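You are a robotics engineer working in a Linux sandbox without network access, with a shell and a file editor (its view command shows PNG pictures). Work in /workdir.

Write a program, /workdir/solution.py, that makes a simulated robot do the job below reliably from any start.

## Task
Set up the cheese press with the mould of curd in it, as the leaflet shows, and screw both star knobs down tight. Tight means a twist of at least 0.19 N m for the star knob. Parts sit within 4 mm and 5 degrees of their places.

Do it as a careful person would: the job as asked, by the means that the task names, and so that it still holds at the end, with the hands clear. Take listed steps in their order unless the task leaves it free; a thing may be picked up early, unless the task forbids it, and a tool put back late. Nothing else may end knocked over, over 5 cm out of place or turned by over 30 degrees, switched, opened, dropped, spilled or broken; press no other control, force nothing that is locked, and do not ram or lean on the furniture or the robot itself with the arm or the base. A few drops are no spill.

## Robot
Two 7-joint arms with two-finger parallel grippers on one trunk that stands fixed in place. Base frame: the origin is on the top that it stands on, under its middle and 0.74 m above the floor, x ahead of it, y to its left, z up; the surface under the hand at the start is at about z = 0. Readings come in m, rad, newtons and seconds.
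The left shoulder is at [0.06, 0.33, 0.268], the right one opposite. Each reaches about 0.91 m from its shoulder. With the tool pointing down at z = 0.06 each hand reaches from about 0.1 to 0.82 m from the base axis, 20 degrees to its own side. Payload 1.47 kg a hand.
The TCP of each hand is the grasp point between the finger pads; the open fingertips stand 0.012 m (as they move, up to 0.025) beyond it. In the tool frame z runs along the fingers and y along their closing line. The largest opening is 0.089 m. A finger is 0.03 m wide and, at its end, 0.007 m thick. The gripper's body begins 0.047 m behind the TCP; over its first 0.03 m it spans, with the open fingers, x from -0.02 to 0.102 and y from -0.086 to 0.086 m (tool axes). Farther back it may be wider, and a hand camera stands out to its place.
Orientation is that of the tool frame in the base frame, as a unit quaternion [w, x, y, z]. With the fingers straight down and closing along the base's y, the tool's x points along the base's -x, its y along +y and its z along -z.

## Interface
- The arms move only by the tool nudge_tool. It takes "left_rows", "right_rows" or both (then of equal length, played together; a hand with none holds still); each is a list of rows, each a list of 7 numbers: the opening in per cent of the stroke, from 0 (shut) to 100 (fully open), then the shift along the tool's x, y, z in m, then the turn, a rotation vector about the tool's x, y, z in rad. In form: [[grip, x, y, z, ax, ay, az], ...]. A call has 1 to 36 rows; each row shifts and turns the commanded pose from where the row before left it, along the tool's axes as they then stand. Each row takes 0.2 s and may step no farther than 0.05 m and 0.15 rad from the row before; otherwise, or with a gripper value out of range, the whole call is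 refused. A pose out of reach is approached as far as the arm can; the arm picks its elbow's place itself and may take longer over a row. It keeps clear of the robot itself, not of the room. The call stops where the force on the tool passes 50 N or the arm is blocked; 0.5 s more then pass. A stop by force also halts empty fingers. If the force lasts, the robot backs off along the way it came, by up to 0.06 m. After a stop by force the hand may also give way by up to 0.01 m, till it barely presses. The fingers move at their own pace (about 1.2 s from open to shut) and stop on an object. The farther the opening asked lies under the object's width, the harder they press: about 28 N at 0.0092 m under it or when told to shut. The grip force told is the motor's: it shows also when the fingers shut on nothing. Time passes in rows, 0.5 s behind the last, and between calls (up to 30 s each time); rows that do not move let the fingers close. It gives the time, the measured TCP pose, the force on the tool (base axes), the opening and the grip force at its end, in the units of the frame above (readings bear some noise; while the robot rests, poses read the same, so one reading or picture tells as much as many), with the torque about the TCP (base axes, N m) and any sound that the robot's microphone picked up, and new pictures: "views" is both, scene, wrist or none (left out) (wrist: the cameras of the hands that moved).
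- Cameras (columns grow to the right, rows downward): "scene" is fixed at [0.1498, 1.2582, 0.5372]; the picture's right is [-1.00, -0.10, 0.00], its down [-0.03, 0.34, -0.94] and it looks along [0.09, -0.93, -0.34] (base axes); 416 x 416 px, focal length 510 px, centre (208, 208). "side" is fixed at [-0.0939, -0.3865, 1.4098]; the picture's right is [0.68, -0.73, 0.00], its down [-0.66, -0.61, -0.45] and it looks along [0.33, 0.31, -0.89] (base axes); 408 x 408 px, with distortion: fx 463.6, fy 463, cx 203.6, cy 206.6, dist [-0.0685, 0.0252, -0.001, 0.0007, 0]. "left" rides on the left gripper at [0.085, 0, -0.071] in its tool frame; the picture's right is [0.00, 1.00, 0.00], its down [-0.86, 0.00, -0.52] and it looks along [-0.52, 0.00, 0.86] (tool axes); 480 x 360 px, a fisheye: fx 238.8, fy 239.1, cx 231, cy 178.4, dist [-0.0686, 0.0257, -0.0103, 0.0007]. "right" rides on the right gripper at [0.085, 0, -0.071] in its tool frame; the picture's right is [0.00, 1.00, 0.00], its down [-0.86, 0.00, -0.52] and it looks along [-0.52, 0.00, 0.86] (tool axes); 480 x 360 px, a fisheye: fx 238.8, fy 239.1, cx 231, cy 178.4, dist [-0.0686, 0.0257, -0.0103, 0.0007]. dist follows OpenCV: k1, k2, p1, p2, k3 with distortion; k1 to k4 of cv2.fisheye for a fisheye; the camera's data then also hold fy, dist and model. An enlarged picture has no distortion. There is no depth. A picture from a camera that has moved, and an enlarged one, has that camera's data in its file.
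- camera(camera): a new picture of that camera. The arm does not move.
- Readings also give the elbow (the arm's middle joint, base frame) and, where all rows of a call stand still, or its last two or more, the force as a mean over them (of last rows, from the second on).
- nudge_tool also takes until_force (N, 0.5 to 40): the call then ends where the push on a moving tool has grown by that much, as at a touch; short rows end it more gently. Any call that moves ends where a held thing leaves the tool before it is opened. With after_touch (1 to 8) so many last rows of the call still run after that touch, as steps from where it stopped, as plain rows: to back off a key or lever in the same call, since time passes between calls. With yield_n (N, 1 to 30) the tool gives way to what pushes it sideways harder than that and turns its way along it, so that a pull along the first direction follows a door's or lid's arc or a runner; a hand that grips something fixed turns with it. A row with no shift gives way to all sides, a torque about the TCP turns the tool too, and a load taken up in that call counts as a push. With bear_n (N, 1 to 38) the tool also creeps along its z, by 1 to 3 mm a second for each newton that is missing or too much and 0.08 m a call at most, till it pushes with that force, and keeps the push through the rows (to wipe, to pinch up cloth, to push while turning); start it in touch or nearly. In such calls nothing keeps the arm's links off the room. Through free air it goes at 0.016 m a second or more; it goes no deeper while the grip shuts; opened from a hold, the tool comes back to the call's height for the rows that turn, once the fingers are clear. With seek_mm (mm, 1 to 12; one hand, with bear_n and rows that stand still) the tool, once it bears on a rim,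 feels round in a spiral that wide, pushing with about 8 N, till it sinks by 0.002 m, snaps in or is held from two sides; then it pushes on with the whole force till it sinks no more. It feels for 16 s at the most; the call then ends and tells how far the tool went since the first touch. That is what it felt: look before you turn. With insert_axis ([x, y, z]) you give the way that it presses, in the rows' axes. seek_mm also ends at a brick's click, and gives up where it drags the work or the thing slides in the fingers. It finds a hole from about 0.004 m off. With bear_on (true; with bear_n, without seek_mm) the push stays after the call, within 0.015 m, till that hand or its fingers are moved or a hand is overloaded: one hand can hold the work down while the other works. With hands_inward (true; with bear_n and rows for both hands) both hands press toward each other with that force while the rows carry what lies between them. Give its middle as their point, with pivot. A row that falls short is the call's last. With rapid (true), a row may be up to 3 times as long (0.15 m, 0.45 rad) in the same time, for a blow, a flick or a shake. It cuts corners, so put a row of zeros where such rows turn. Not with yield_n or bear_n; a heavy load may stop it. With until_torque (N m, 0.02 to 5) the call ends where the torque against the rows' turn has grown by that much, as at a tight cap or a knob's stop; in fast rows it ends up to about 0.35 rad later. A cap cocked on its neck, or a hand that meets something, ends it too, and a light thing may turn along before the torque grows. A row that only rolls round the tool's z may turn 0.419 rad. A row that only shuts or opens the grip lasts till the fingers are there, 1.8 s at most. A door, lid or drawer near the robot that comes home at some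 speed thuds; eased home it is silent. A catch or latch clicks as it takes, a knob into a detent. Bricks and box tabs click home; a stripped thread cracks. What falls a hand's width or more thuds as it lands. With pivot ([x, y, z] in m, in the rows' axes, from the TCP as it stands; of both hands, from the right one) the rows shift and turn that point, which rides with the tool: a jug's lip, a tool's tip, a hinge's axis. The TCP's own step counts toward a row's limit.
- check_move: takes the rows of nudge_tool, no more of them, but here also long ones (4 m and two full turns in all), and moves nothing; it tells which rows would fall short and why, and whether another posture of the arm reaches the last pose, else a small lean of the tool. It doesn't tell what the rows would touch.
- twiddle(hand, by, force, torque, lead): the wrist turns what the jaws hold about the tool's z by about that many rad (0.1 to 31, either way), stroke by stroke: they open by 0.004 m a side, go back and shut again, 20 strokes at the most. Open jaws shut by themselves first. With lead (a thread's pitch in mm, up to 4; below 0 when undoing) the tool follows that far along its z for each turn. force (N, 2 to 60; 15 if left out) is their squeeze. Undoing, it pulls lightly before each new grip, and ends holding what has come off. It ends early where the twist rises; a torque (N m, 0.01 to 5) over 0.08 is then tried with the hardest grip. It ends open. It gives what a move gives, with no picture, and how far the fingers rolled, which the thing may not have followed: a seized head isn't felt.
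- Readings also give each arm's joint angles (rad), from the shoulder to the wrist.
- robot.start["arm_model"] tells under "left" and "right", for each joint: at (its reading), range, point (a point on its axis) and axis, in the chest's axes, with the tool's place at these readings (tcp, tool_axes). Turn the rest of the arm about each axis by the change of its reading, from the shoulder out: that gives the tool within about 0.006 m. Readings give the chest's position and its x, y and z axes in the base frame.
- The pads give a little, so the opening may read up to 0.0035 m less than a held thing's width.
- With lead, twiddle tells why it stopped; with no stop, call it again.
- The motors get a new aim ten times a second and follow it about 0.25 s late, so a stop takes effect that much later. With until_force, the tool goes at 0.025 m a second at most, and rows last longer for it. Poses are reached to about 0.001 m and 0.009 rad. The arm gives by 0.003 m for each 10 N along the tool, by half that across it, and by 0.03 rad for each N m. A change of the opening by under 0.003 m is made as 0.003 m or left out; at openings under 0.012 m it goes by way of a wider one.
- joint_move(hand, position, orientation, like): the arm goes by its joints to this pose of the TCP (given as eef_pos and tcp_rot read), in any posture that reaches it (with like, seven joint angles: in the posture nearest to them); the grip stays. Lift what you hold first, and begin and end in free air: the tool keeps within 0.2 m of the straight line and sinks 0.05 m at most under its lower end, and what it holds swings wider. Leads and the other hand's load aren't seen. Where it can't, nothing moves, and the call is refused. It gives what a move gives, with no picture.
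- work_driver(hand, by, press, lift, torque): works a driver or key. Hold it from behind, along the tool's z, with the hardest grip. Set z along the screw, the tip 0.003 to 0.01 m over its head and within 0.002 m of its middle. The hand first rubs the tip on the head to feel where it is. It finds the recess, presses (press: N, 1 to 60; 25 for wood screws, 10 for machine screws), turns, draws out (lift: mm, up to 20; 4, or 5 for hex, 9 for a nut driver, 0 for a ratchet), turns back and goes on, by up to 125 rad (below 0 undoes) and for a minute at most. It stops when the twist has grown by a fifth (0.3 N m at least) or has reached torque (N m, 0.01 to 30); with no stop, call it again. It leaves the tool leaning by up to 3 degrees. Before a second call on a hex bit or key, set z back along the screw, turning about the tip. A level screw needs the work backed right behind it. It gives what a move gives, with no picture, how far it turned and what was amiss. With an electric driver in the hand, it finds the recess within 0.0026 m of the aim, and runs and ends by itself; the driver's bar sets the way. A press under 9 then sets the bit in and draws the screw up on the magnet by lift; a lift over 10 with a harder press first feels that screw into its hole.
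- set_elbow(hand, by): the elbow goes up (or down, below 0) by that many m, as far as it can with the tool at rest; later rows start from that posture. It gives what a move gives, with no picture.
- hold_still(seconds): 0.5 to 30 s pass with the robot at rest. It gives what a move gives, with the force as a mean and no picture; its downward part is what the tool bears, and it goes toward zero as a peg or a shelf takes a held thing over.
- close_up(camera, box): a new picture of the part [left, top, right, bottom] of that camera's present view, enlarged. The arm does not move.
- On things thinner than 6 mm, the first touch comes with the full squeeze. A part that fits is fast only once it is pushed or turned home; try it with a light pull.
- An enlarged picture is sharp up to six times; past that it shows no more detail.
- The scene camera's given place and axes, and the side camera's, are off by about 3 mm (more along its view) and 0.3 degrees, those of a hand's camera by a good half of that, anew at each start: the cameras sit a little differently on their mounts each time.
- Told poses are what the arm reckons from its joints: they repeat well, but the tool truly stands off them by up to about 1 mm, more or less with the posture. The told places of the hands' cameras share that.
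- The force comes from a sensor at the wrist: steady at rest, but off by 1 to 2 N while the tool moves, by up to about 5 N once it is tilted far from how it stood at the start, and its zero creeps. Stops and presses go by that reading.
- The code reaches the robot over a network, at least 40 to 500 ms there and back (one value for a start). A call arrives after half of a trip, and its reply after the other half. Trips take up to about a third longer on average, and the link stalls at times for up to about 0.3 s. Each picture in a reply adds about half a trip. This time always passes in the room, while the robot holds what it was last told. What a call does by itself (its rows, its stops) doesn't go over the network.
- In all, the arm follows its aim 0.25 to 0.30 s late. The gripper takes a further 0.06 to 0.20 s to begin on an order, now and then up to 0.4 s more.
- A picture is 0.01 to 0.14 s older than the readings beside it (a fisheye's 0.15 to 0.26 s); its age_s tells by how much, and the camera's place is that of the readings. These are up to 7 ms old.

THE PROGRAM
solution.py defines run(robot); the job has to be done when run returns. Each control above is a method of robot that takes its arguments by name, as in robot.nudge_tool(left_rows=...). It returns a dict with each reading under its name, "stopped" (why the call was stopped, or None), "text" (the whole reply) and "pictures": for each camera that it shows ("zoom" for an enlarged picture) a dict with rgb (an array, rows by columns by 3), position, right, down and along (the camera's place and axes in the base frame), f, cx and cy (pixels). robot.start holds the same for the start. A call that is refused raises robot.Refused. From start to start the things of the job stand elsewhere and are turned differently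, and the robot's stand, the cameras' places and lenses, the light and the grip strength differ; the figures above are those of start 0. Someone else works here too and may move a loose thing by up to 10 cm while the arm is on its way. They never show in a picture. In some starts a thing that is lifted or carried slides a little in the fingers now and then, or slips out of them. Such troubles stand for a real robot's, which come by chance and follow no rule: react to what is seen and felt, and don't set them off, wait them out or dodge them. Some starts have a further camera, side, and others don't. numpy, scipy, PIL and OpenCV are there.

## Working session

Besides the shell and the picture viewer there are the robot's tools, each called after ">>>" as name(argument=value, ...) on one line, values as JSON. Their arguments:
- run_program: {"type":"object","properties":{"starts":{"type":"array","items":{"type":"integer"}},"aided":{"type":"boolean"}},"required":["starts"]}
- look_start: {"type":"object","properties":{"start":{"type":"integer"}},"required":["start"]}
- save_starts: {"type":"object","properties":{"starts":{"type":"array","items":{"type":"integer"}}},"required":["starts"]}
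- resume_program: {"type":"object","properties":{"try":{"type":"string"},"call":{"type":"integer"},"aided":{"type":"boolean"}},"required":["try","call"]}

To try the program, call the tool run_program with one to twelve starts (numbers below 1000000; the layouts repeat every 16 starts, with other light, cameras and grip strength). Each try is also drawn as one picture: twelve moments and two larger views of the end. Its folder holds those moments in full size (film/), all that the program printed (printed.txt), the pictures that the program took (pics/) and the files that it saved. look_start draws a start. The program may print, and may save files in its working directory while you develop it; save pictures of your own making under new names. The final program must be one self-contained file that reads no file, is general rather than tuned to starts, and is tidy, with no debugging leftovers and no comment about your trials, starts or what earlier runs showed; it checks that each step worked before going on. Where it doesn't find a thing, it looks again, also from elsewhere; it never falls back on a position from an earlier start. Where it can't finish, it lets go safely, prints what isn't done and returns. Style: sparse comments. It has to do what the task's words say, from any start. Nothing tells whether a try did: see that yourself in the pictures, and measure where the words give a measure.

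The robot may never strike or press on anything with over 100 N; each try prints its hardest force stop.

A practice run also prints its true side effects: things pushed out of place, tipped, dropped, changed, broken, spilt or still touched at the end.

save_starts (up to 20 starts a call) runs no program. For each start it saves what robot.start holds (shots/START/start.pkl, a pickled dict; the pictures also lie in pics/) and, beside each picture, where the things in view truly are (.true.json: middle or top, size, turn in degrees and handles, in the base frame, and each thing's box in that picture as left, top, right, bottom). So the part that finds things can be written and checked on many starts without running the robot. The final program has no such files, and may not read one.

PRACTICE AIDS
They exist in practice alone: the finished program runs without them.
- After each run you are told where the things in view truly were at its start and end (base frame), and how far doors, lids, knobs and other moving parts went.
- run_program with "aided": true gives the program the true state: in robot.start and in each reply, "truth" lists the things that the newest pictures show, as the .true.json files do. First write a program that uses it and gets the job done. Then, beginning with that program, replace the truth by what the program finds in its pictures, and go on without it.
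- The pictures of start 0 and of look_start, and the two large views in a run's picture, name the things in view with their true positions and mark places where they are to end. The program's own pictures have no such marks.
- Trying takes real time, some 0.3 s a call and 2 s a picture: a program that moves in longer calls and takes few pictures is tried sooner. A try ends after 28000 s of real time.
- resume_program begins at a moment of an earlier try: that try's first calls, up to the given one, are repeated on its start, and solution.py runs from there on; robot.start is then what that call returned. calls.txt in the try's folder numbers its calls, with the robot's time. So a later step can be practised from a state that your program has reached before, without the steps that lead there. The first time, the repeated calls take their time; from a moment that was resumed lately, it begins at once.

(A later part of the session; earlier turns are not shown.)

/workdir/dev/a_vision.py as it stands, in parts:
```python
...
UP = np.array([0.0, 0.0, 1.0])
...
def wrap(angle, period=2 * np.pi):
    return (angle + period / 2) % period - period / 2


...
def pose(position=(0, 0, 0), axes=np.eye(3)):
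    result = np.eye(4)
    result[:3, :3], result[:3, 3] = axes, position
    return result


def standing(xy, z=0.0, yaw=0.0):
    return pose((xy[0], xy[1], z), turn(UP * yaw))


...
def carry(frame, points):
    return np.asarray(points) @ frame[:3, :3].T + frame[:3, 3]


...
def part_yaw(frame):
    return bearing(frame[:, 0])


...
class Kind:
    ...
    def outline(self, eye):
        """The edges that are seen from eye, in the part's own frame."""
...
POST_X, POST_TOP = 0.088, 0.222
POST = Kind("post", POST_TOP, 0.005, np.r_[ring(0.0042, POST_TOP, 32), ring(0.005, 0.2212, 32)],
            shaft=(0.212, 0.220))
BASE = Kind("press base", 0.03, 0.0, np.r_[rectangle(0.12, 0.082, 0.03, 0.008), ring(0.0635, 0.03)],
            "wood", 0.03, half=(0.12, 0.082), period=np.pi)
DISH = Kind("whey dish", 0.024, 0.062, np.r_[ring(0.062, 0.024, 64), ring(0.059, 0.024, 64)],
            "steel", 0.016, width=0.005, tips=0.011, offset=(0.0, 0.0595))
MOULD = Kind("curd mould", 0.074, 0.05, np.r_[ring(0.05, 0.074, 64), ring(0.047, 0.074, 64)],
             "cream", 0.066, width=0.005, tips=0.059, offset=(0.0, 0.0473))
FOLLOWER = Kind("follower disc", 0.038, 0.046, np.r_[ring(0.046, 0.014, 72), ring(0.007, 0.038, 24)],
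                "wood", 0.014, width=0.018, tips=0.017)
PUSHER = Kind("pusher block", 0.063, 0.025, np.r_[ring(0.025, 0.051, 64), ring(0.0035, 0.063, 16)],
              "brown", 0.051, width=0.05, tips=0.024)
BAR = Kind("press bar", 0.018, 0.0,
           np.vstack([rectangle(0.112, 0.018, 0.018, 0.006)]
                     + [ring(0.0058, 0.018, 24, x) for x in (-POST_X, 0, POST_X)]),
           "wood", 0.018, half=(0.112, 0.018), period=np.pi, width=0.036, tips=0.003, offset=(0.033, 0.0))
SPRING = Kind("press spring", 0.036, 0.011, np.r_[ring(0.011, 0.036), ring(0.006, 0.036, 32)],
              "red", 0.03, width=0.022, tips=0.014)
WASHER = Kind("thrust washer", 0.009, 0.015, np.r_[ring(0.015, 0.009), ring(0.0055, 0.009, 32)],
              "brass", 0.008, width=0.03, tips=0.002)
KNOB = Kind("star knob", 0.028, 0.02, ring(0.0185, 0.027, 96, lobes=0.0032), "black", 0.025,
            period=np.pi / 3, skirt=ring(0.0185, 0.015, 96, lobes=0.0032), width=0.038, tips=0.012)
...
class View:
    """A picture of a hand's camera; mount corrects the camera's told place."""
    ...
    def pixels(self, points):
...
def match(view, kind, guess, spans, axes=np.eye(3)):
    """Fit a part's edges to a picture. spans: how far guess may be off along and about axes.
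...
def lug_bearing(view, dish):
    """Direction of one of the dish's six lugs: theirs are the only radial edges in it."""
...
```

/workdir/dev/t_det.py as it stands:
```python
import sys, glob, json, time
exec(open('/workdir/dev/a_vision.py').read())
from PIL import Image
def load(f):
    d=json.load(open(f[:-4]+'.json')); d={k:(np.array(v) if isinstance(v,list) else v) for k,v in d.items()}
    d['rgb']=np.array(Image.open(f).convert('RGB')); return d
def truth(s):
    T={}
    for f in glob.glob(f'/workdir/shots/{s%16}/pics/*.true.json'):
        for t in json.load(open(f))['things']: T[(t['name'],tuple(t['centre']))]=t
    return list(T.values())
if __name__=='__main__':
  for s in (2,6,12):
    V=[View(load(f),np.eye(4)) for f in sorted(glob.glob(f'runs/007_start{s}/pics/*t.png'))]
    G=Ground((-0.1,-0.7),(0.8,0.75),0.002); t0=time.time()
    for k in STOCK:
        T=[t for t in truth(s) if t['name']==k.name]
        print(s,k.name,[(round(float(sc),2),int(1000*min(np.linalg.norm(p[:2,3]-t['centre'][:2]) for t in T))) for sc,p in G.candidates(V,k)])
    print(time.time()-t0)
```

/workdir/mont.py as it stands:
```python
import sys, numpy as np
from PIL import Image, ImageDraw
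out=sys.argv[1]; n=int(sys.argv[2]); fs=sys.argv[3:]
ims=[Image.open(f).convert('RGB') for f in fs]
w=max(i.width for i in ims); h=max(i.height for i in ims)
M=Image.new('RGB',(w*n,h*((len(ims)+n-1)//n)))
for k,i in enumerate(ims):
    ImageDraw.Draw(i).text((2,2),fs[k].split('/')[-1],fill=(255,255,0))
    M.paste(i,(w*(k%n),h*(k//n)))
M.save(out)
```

View /workdir/m.png

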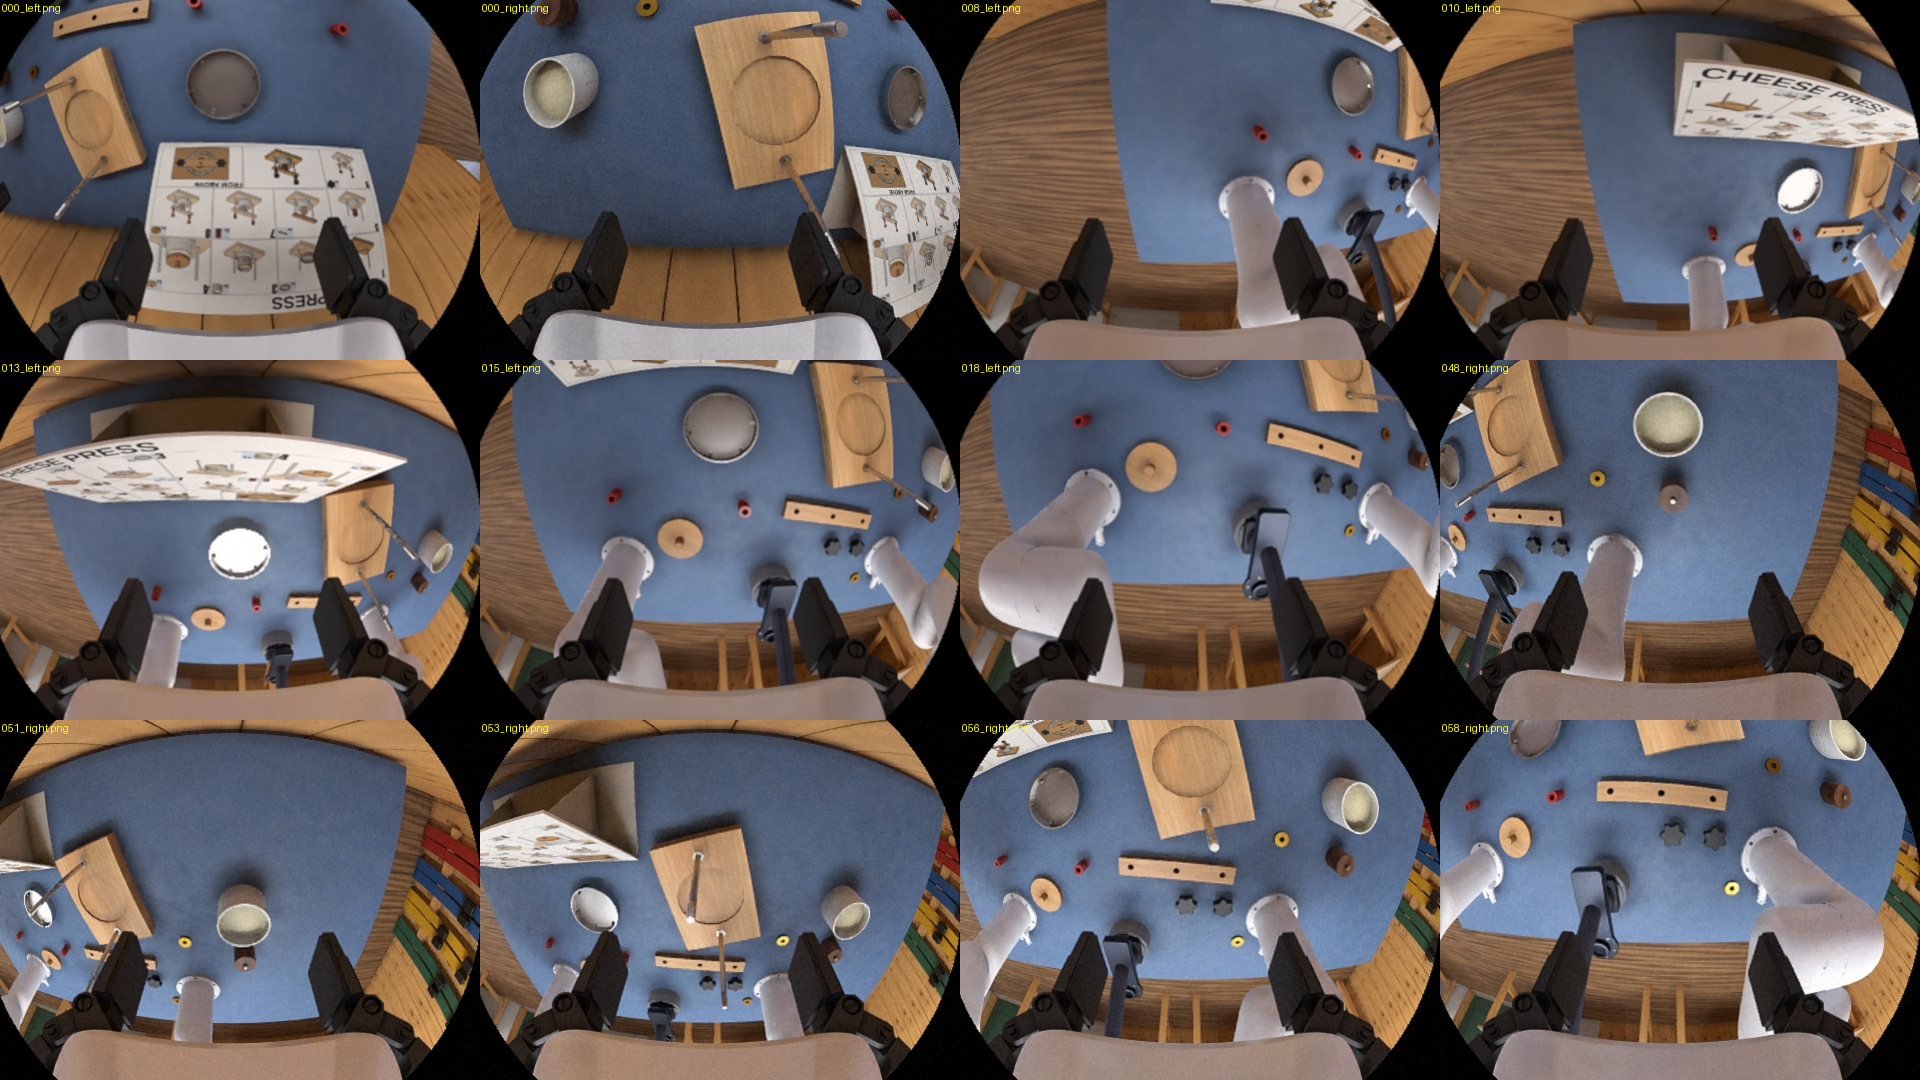

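```bash
cd /workdir && python mont.py m2.png 4 runs/004_start0/pics/*zoom.png; python - <<'E'
import sys
sys.argv=['x']
exec(open('dev/t_det.py').read().split("if __name__")[0])
for s in range(16):
    T=truth(s)
    print(s,' '.join(f"{t['name'].split()[-1][:4]}({t['centre'][0]:.2f},{t['centre'][1]:.2f}{','+str(int(t['yaw'])) if t['name'] in ('press base','press bar','leaflet') else ''})" for t in sorted(T,key=lambda t:t['name'])))
E
```

```text
0 moul(0.45,-0.18) disc(0.22,0.22) leaf(0.66,0.27,-85) bar(0.12,0.04,-98) base(0.38,0.02,-93) spri(0.19,0.38) spri(0.22,0.32) bloc(0.56,-0.25) knob(0.31,-0.34) knob(0.57,-0.00) wash(0.22,-0.16) wash(0.41,-0.41) dish(0.41,0.29)
1 moul(0.54,-0.18) disc(0.19,0.33) leaf(0.66,0.30,-90) bar(0.23,0.08,-92) base(0.38,0.02,-97) spri(0.17,0.11) spri(0.53,0.06) bloc(0.24,-0.31) knob(0.15,-0.04) knob(0.34,-0.25) wash(0.33,-0.39) wash(0.47,-0.36) dish(0.36,0.28)
2 moul(0.50,-0.30) disc(0.29,0.47) leaf(0.62,0.33,-84) bar(0.21,-0.05,-86) base(0.42,-0.05,73) spri(0.42,0.36) spri(0.21,0.26) bloc(0.29,-0.43) knob(0.11,0.01) knob(0.34,-0.27) wash(0.11,-0.25) wash(0.20,-0.36) dish(0.32,0.23)
3 moul(0.39,-0.45) disc(0.15,0.10) leaf(0.63,0.23,-83) bar(0.23,-0.10,-90) base(0.41,-0.12,172) spri(0.29,0.32) spri(0.27,0.11) bloc(0.19,-0.43) knob(0.17,-0.18) knob(0.28,-0.27) wash(0.24,-0.34) wash(0.56,-0.27) dish(0.40,0.18)
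4 moul(0.40,-0.53) disc(0.15,0.04) leaf(0.63,0.22,-85) bar(0.16,-0.14,39) base(0.37,-0.10,-90) spri(0.34,0.32) spri(0.19,0.17) bloc(0.26,-0.48) knob(0.31,-0.35) knob(0.38,-0.34) wash(0.20,-0.35) wash(0.54,-0.28) dish(0.42,0.19)
5 moul(0.46,-0.24) disc(0.29,0.44) leaf(0.64,0.30,-88) bar(0.21,0.04,-91) base(0.36,0.04,-84) spri(0.17,0.19) spri(0.08,0.18) bloc(0.26,-0.37) knob(0.35,-0.37) knob(0.52,-0.01) wash(0.14,-0.05) wash(0.34,-0.15) dish(0.38,0.27)
6 moul(0.34,-0.45) disc(0.12,0.20) leaf(0.55,0.21,-91) bar(0.18,-0.12,-95) base(0.38,-0.14,-166) spri(0.22,0.32) spri(0.19,0.08) bloc(0.22,-0.46) knob(0.10,-0.21) knob(0.10,-0.13) wash(-0.01,-0.26) wash(0.24,-0.32) dish(0.34,0.12)
7 moul(0.58,-0.28) disc(0.25,0.16) leaf(0.62,0.22,-90) bar(0.14,-0.02,-80) base(0.36,-0.07,-101) spri(0.45,0.13) spri(0.23,0.30) bloc(0.37,-0.40) knob(0.52,-0.16) knob(0.10,-0.19) wash(0.29,-0.25) wash(0.45,-0.33) dish(0.41,0.28)
8 moul(0.47,-0.33) disc(0.23,0.31) leaf(0.62,0.37,-99) bar(0.26,-0.06,-88) base(0.44,-0.09,-28) spri(0.46,0.25) spri(0.16,0.16) bloc(0.31,-0.28) knob(0.15,0.05) knob(0.20,-0.16) wash(0.34,-0.45) wash(0.09,-0.19) dish(0.35,0.15)
9 moul(0.39,-0.47) disc(0.30,0.19) leaf(0.67,0.31,-92) bar(0.13,0.15,-115) base(0.40,-0.03,108) spri(0.20,0.34) spri(0.28,0.35) bloc(0.34,-0.34) knob(0.57,-0.26) knob(0.20,-0.01) wash(0.22,-0.08) wash(0.20,-0.26) dish(0.45,0.26)
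10 moul(0.38,-0.30) disc(0.18,0.19) leaf(0.65,0.18,-91) bar(0.23,-0.10,91) base(0.36,-0.09,-89) spri(0.33,0.08) spri(0.50,-0.18) bloc(0.33,-0.44) knob(0.53,-0.40) knob(0.07,-0.21) wash(0.18,-0.41) wash(0.16,-0.12) dish(0.41,0.24)
11 moul(0.36,-0.19) disc(0.32,0.44) leaf(0.60,0.34,-97) bar(0.13,0.07,-83) base(0.36,0.06,-87) spri(0.22,0.16) spri(0.16,0.29) bloc(0.16,-0.18) knob(0.50,-0.09) knob(0.37,-0.39) wash(0.23,0.03) wash(0.23,-0.10) dish(0.32,0.29)
12 moul(0.57,-0.04) disc(0.20,0.51) bar(0.13,0.02,103) base(0.35,0.15,5) spri(0.30,0.44) spri(0.21,0.33) bloc(0.42,-0.06) knob(0.27,0.37) knob(0.53,0.14) wash(0.11,0.20) wash(0.35,-0.09) dish(0.44,0.48)
13 moul(0.55,-0.36) disc(0.12,-0.03) leaf(0.62,0.25,-89) bar(0.25,-0.10,-89) base(0.37,-0.06,-94) spri(0.06,0.14) spri(0.29,0.19) bloc(0.35,-0.36) knob(0.15,-0.18) knob(0.41,-0.44) wash(0.23,-0.29) wash(0.22,-0.40) dish(0.42,0.17)
14 moul(0.42,-0.10) disc(0.20,0.32) leaf(0.63,0.36,-95) bar(0.18,0.08,-94) base(0.35,0.10,-93) spri(0.29,0.37) spri(0.44,0.43) bloc(0.39,-0.30) knob(0.50,0.02) knob(0.15,-0.14) wash(0.32,-0.17) wash(0.28,-0.26) dish(0.42,0.31)
15 moul(0.31,-0.04) disc(0.28,0.43) leaf(0.80,0.17,-133) bar(0.30,0.27,-136) base(0.42,0.15,132) spri(0.50,0.52) spri(0.41,0.39) bloc(0.10,0.20) knob(0.19,0.09) knob(0.15,-0.11) wash(0.10,-0.05) wash(0.28,-0.19) dish(0.61,0.28)
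```

View /workdir/m2.png

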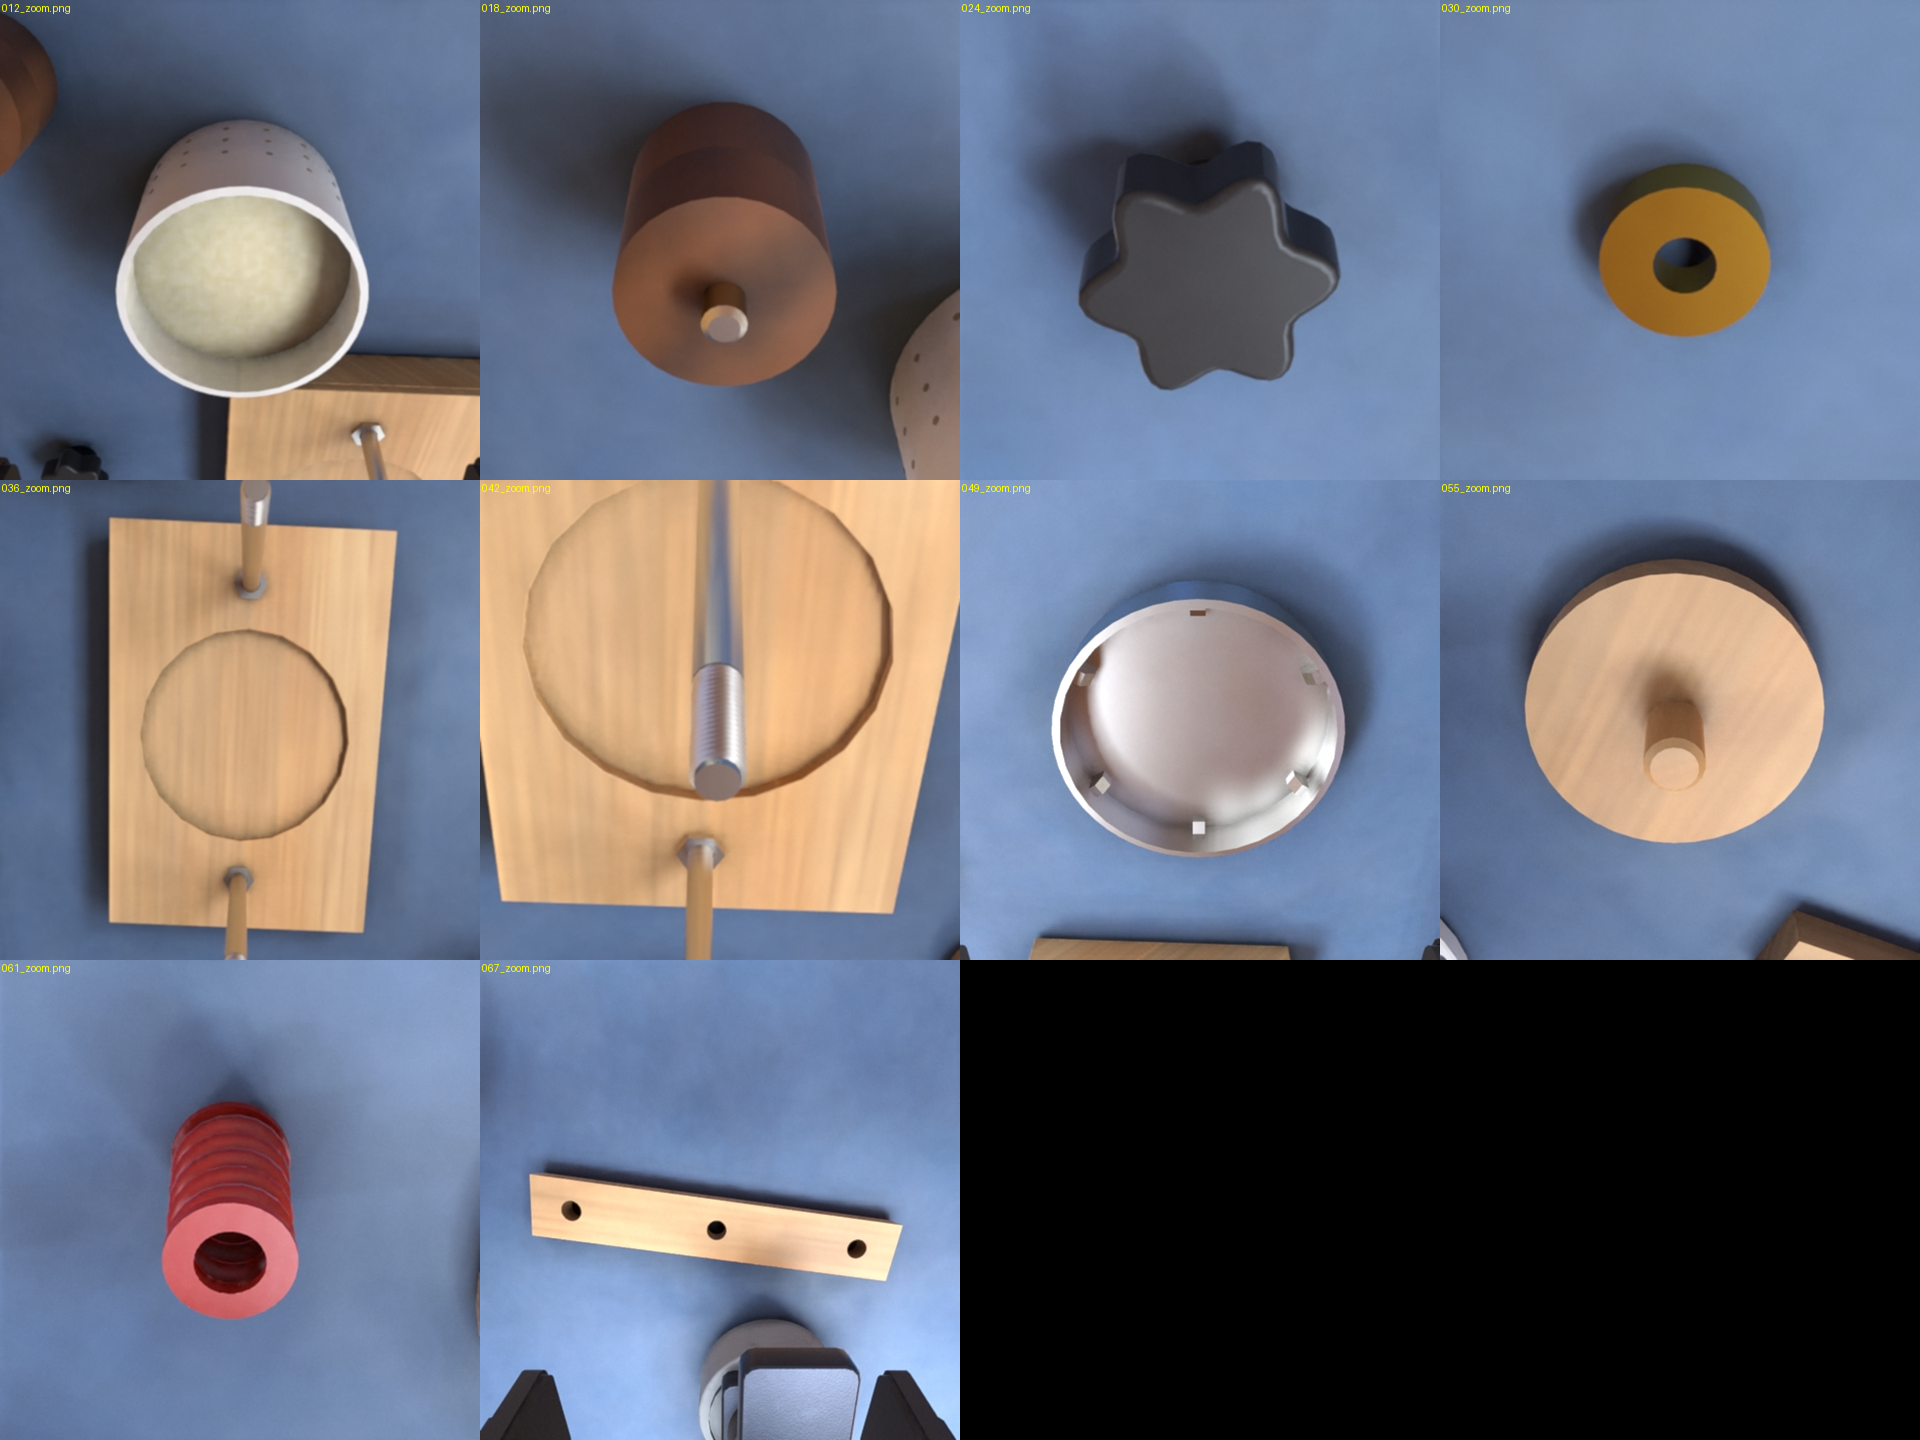

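```bash
cd /workdir && cat > dev/t_match.py <<'E'
import sys
exec(open('dev/t_det.py').read().split("if __name__")[0])
np.set_printoptions(precision=4,suppress=True,linewidth=200)
def overlay(view,kind,p,col=(0,255,0),img=None):
    img=np.ascontiguousarray(view.picture['rgb']).copy() if img is None else img
    o=kind.outline(carry(np.linalg.inv(p),view.eye))
    for u in view.pixels(carry(p,o[:,:3])): cv2.circle(img,(int(u[0]*16),int(u[1]*16)),12,col,-1,cv2.LINE_AA,4)
    return img
if __name__=='__main__':
    T=truth(0); rng=np.random.default_rng(0); out=[]
    for n,k in ((12,MOULD),(18,PUSHER),(24,KNOB),(30,WASHER),(36,BASE),(42,POST),(49,DISH),(55,FOLLOWER),(61,SPRING),(67,BAR)):
        v=View(load(f'runs/004_start0/pics/{n:03d}_zoom.png'),np.eye(4))
        c=[t for t in T if t['name']==(k.name if k is not POST else 'press base')]
        P=[standing(t['centre'],0,np.radians(t['yaw'])) for t in c]
        if k is POST: P=[P[0]@pose((s*POST_X,0,0)) for s in (1,-1)]
        p=min(P,key=lambda p:np.linalg.norm(v.pixels(carry(p,UP*k.height))-240))
        res=[]
        for i in range(5):
            g=standing(p[:2,3]+rng.uniform(-.012,.012,2),0,part_yaw(p)+rng.uniform(-.05,.05))
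            t0=time.time()
            f,sh=match(v,k,g,(0.02,0.02,0,0,0,(np.pi/6 if k is KNOB else 0.08) if k.period else 0))
            res.append(np.r_[(f[:2,3]-p[:2,3])*1000,np.degrees(wrap(part_yaw(f)-part_yaw(p),k.period or 1e-9)),sh,time.time()-t0])
        print(k.name); print(np.array(res))
        if k is DISH: print('lug',np.degrees(lug_bearing(v,f)))
        out.append(overlay(v,k,f))
    out+= [out[0]*0]*2
    Image.fromarray(np.vstack([np.hstack(out[i:i+4]) for i in (0,4,8)])).save('m.png')
E
python dev/t_match.py
```

```text
curd mould
[[-0.1618  0.0348  0.      0.8984  0.1135]
 [-0.2036  0.0611 -0.      0.8906  0.046 ]
 [-0.2121  0.056   0.      0.9062  0.0449]
 [-0.1411  0.0338  0.      0.8984  0.0436]
 [-0.1555  0.0298 -0.      0.9062  0.0464]]
pusher block
[[-0.3594  0.3679  0.      0.95    0.0984]
 [-0.3589  0.3985  0.      0.95    0.063 ]
 [-0.3804  0.3785  0.      0.95    0.0584]
 [-0.3479  0.3981 -0.      0.95    0.0585]
 [-0.3791  0.3805 -0.      0.95    0.0593]]
star knob
[[-0.3861  0.2451  0.665   0.7209  0.1198]
 [-0.415   0.2573  0.5301  0.7287  0.107 ]
 [-0.3869  0.2463  0.7025  0.7209  0.105 ]
 [-0.3831  0.2415  0.6877  0.7132  0.1064]
 [-0.3947  0.2506  0.6542  0.7188  0.109 ]]
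thrust washer
[[-0.2446  0.2472  0.      1.      0.0828]
 [-0.243   0.2436 -0.      1.      0.0584]
 [-0.2431  0.244   0.      1.      0.0599]
 [-0.2414  0.2391 -0.      1.      0.0612]
 [-0.2422  0.2434  0.      1.      0.0604]]
press base
[[-0.6871  0.7185  0.926   0.9865  0.1161]
 [-0.6428  0.7528  0.1001  0.973   0.0979]
 [-0.6466  0.7676  0.0851  0.973   0.0979]
 [-0.6901  0.7373  0.9841  0.9865  0.0946]
 [-0.6768  0.7471  0.9635  0.9865  0.098 ]]
post
[[ 0.1928 -1.3524 -0.      0.7143  0.0839]
 [ 0.203  -1.3731 -0.      0.7262  0.0629]
 [ 0.1883 -1.3709  0.      0.7262  0.0613]
 [ 0.1997 -1.3709 -0.      0.7381  0.0639]
 [ 0.2047 -1.3769 -0.      0.7262  0.0605]]
whey dish
[[-0.9765  2.4638  0.      0.9453  0.0615]
 [-0.9744  2.4566 -0.      0.9609  0.0411]
 [-0.9765  2.4684 -0.      0.9375  0.0398]
 [-0.9782  2.4605 -0.      0.9531  0.0377]
 [-0.9669  2.4677  0.      0.9453  0.0401]]
lug 30.105027397179377
follower disc
[[-0.0903  1.9774 -0.      0.9792  0.0826]
 [-0.0802  1.9803 -0.      0.9688  0.0585]
 [-0.0861  1.9734 -0.      0.9688  0.0541]
 [-0.0893  1.978   0.      0.9792  0.0661]
 [-0.084   1.9768 -0.      0.9688  0.0595]]
press spring
[[ 0.0656  2.292   0.      1.      0.0781]
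 [ 0.0701  2.2875  0.      1.      0.0575]
 [ 0.0615  2.2885 -0.      1.      0.0574]
 [ 0.0667  2.2852  0.      1.      0.0567]
 [ 0.0674  2.2853  0.      1.      0.0579]]
press bar
[[0.0798 1.7561 0.2847 1.     0.1051]
 [0.0797 1.75   0.2839 1.     0.1034]
 [0.0798 1.7548 0.2793 1.     0.1017]
 [0.0794 1.756  0.2785 1.     0.0867]
 [0.0802 1.7506 0.2861 1.     0.1052]]
```

View /workdir/m.png

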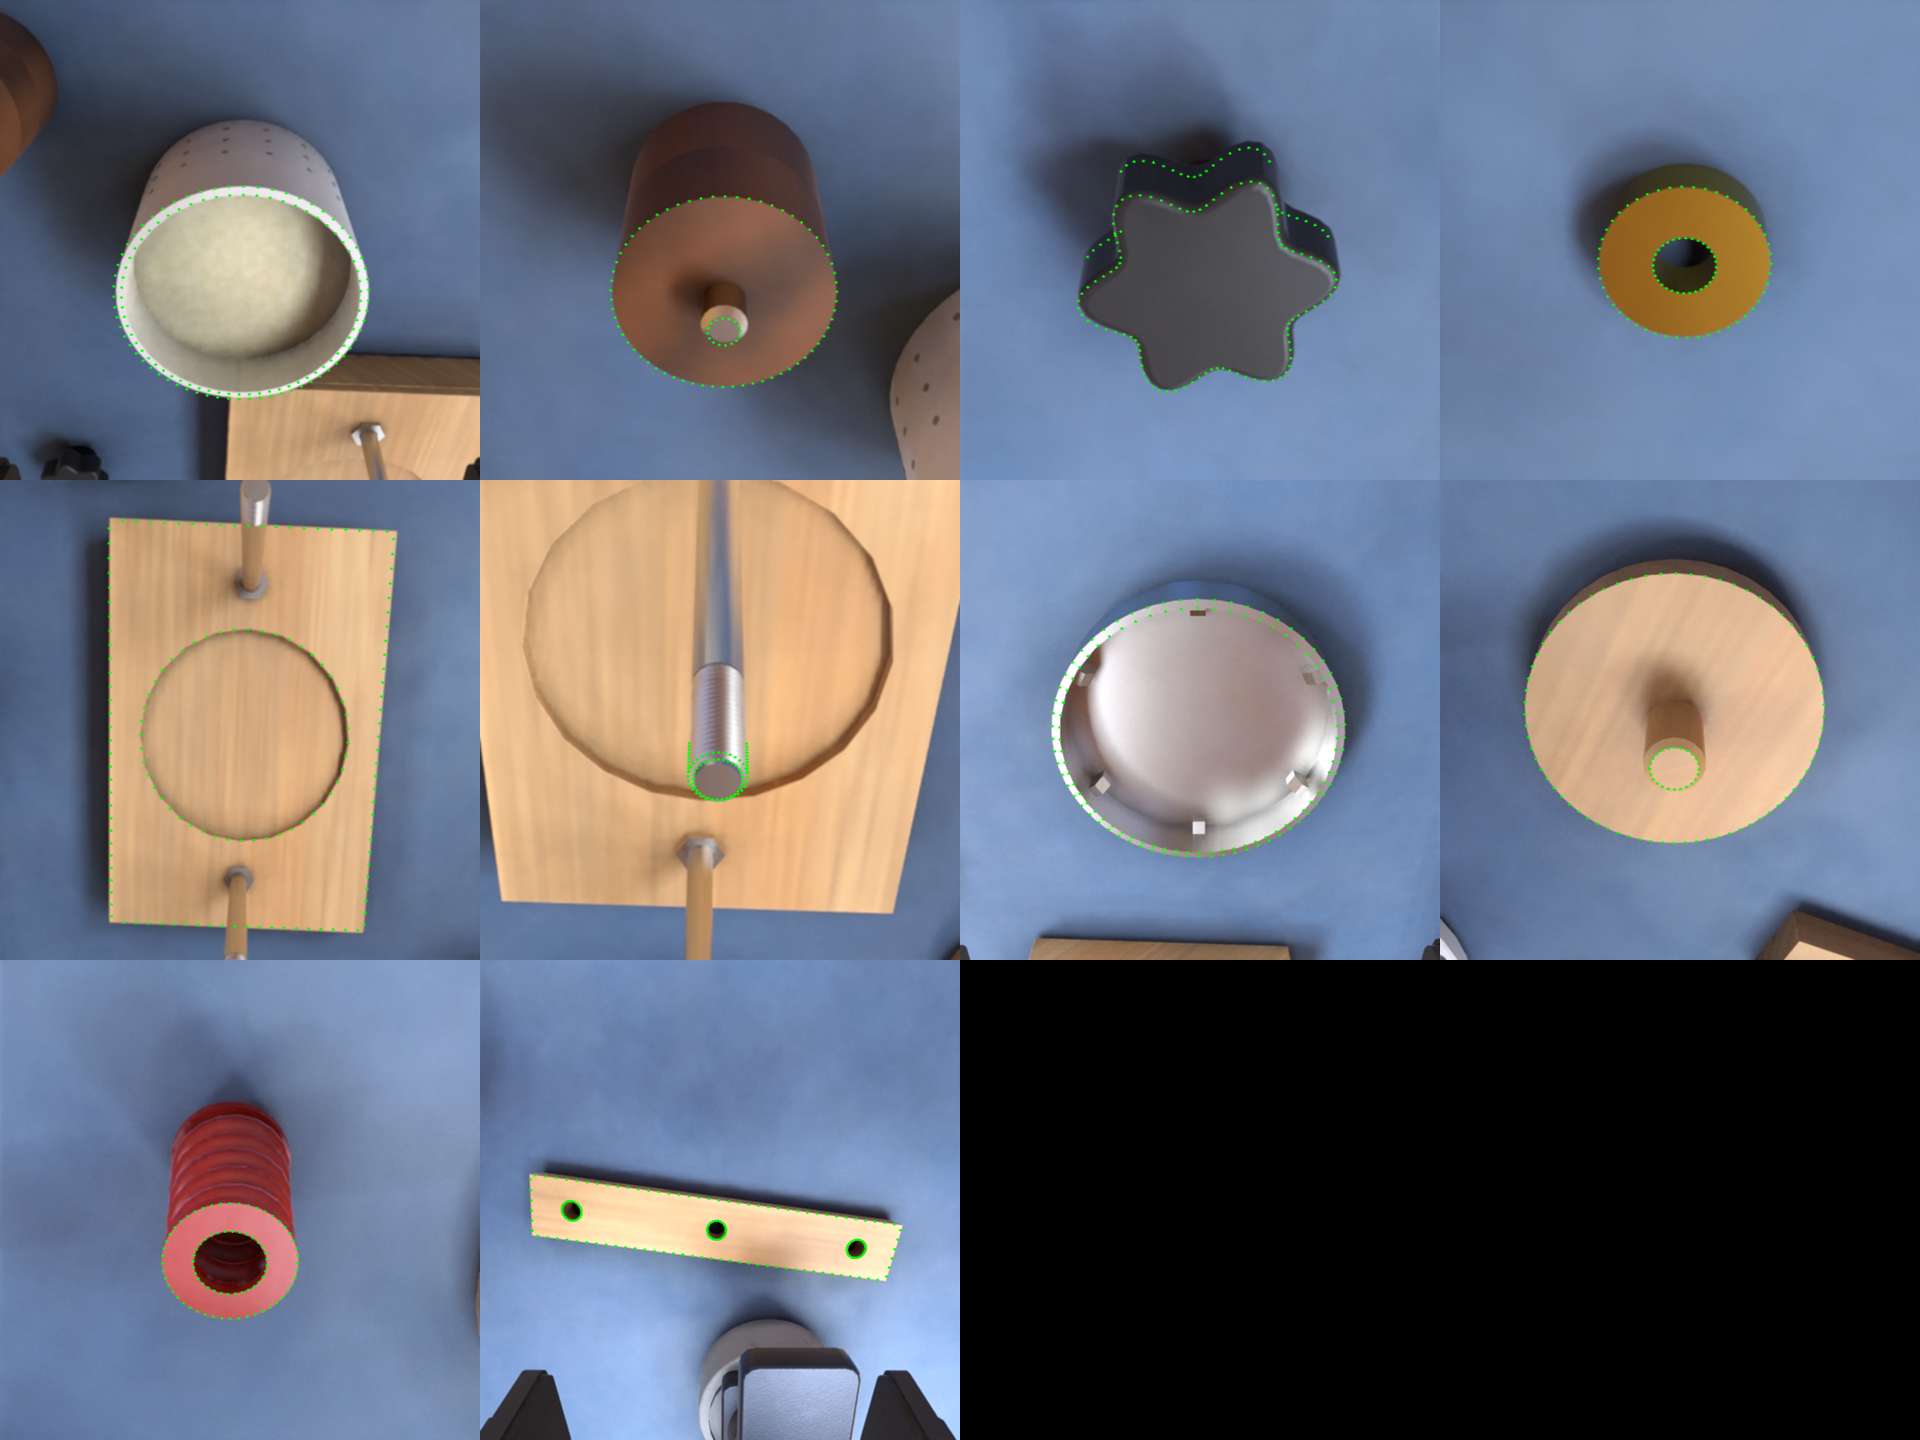

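```bash
cd /workdir && cat runs/004_start0/pics/023_right.json; echo; cat runs/004_start0/pics/024_zoom.json; echo; cat runs/004_start0/pics/066_left.json; echo;  cat runs/004_start0/pics/067_zoom.json; echo; head -c 1800 runs/006_start0/printed.txt; echo; head -5 runs/006_start0/calls.txt | cut -c1-400; python - <<'E'
import pickle
d=pickle.load(open('/workdir/shots/3/start.pkl','rb'))
print(d.keys()); print({k:v for k,v in d['pictures']['left'].items() if k!='rgb'})
E
```

```text
{"position": [0.3113, -0.4379, 0.1869], "right": [-1.0, -0.0056, -0.0], "down": [-0.0042, 0.7542, 0.6566], "along": [-0.0037, 0.6566, -0.7543], "f": 238.8, "cx": 231.0, "cy": 178.4, "fy": 239.1, "dist": [-0.0686, 0.0257, -0.0103, 0.0007], "model": "fisheye", "age_s": 0.242}
{"position": [0.3112, -0.4379, 0.187], "right": [-1.0, -0.0054, -0.0004], "down": [-0.0044, 0.7544, 0.6565], "along": [-0.0033, 0.6565, -0.7544], "f": 1116.1, "cx": 245.0, "cy": 470.1, "age_s": 0.238}
{"position": [0.1607, 0.0392, 0.2542], "right": [-0.0019, -1.0, 0.0002], "down": [-0.931, 0.0018, 0.3649], "along": [-0.3649, 0.0005, -0.931], "f": 238.8, "cx": 231.0, "cy": 178.4, "fy": 239.1, "dist": [-0.0686, 0.0257, -0.0103, 0.0007], "model": "fisheye", "age_s": 0.166}
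{"position": [0.1607, 0.0392, 0.2545], "right": [-0.0023, -1.0, 0.0009], "down": [-0.931, 0.0024, 0.365], "along": [-0.365, 0.0, -0.931], "f": 384.6, "cx": 237.2, "cy": 344.3, "age_s": 0.162}
move right [ 0.4  -0.3   0.25] err [-0.1 -0.4 -0.4] [-0.0029  0.0034 -0.0071] q [ 0.082 -0.45   0.005  2.41   0.     1.187 -0.408] F [0.0, -0.1, 0.2] t 4.4
vert [-0.2 -0.2  9.7] [-0.  0. -4.] 5.6
vert [-0.2 -0.3 -0.7] [-0.  0. -4.] 6.7
vert [0.2 0.1 9.5] [-0.  0. -4.] 7.8
vert [-0.1 -0.  -0.2] [-0.  0. -4.] 9.0
vert [0.2 0.1 9.4] [-0.  0. -4.] 10.1
vert [-0.1  0.  -0.5] [-0.  0. -4.] 11.3
x+.2 wig [-0.   0.1 -0.6] [-0.  0. -4.] 12.4
x+.2 wig [ 0.6 -0.8 -0. ] [-0.  0. -4.] 13.5
x+.2 wig [ 0.9 -0.6 -0.4] [-0.  0. -4.] 14.7
x+.2 wig [ 1.  -0.6 -0.5] [-0.  0. -4.] 15.8
x+.2 wig [ 1.  -0.4  0.4] [-0.  0. -4.] 16.9
x+.2 wig [ 1.4 -0.1 -0.4] [-0.  0. -4.] 18.1
x+.2 wig [ 1.4 -0.1 -0.4] [-0.  0. -4.] 19.2
x+.2 wig [ 1.9  0.1 -0.6] [-0.  0. -4.] 20.4
rz+2 wig [2.1 0.1 0.1] [-0.  0. -4.] 21.5
rz+2 wig [ 1.3 -0.1 -0.6] [-0.  0. -4.] 22.8
rz+2 wig [ 1.  -0.2  0.5] [-0.  0. -4.] 23.9
rz+2 wig [ 1.5  0.4 -0.4] [ 0. -0.  4.] 25.0
rz+2 wig [1.6 0.4 0.1] [ 0. -0.  4.] 26.2
rz+2 wig [ 1.8 -0.5 -0.1] [ 0. -0.  4.] 27.4
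rz+2 rwig [ 1.8 -0.3 -0.2] [-2. -0.  8.] 28.5
rz+2 rwig [ 1.8 -0.3 -0.1] [-2. -0.  8.] 29.6
rz+2 rwig [ 1.8 -0.3 -0. ] [-2. -0. 12.] 30.8
rz+2 rwig [ 1.8 -0.3  0.1] [-2. -0. 15.] 31.9
rz+2 rwig [ 1.7 -0.2  0.2] [-2. -0. 15.] 33.1
rz+2 rwig [ 1.8 -0.3 -0.9] [-2. -0. 18.] 34.2
y+.3 [ 1.9 -0.3 -0.8] [-2. -0. 18.] 35.2
y+.3 [ 1.8 -0.3 -0.8] [-2. -0. 18.] 36.1
y+.3 [ 1.5  0.7 -0.6] [-2. -0. 18.] 37.1
y+.3 [ 1.5  0.7 -0.6] [-2. -0. 18.] 38.0
y+.3 [ 1.5  0.7 -0.6] [-2. -0. 18.] 39.0
y+.3 [ 1.5  0.7 -0.6] [-2. -0. 18.] 39.9
y+.3 [ 2.2  2.1 -0.5] [-2. -0. 18.] 40.9
y+.3 [ 2.1  2.  -0.5] [-2. -0. 18.] 41.9
rx+3 [ 2.1  2.  -0.5] [-2. -0. 18.] 42.8
rx+3 [ 2.1  2.  -0.5] [ 8.  2. 18.] 43.7
rx+3 [ 2.   2.1 -0.5] [ 8.  2. 18.] 44.7
rx+3 [ 2.   2.1 -0.5] [ 8.  2. 18.] 45.6
rx+3 [ 2.   2.1 
1 4.4 s nudge_tool
2 5.6 s nudge_tool
3 6.7 s nudge_tool
4 7.8 s nudge_tool
5 9.0 s nudge_tool
dict_keys(['stopped', 'text', 't', 'left_eef_pos', 'left_tcp_rot', 'left_wrist_force', 'left_torque', 'left_grip_width', 'left_grasp_force', 'left_joint angles', 'left_elbow', 'right_eef_pos', 'right_tcp_rot', 'right_wrist_force', 'right_torque', 'right_grip_width', 'right_grasp_force', 'right_joint angles', 'right_elbow', 'chest position', 'chest axes', 'pictures', 'arm_model'])
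{'position': array([0.3616, 0.1192, 0.3287]), 'right': array([ 1.e-04,  1.e+00, -7.e-04]), 'down': array([8.566e-01, 3.000e-04, 5.161e-01]), 'along': array([ 5.161e-01, -6.000e-04, -8.566e-01]), 'f': 238.8, 'cx': 231.0, 'cy': 178.4, 'fy': 239.1, 'dist': array([-0.0686,  0.0257, -0.0103,  0.0007]), 'model': 'fisheye', 'age_s': 0.171}
```

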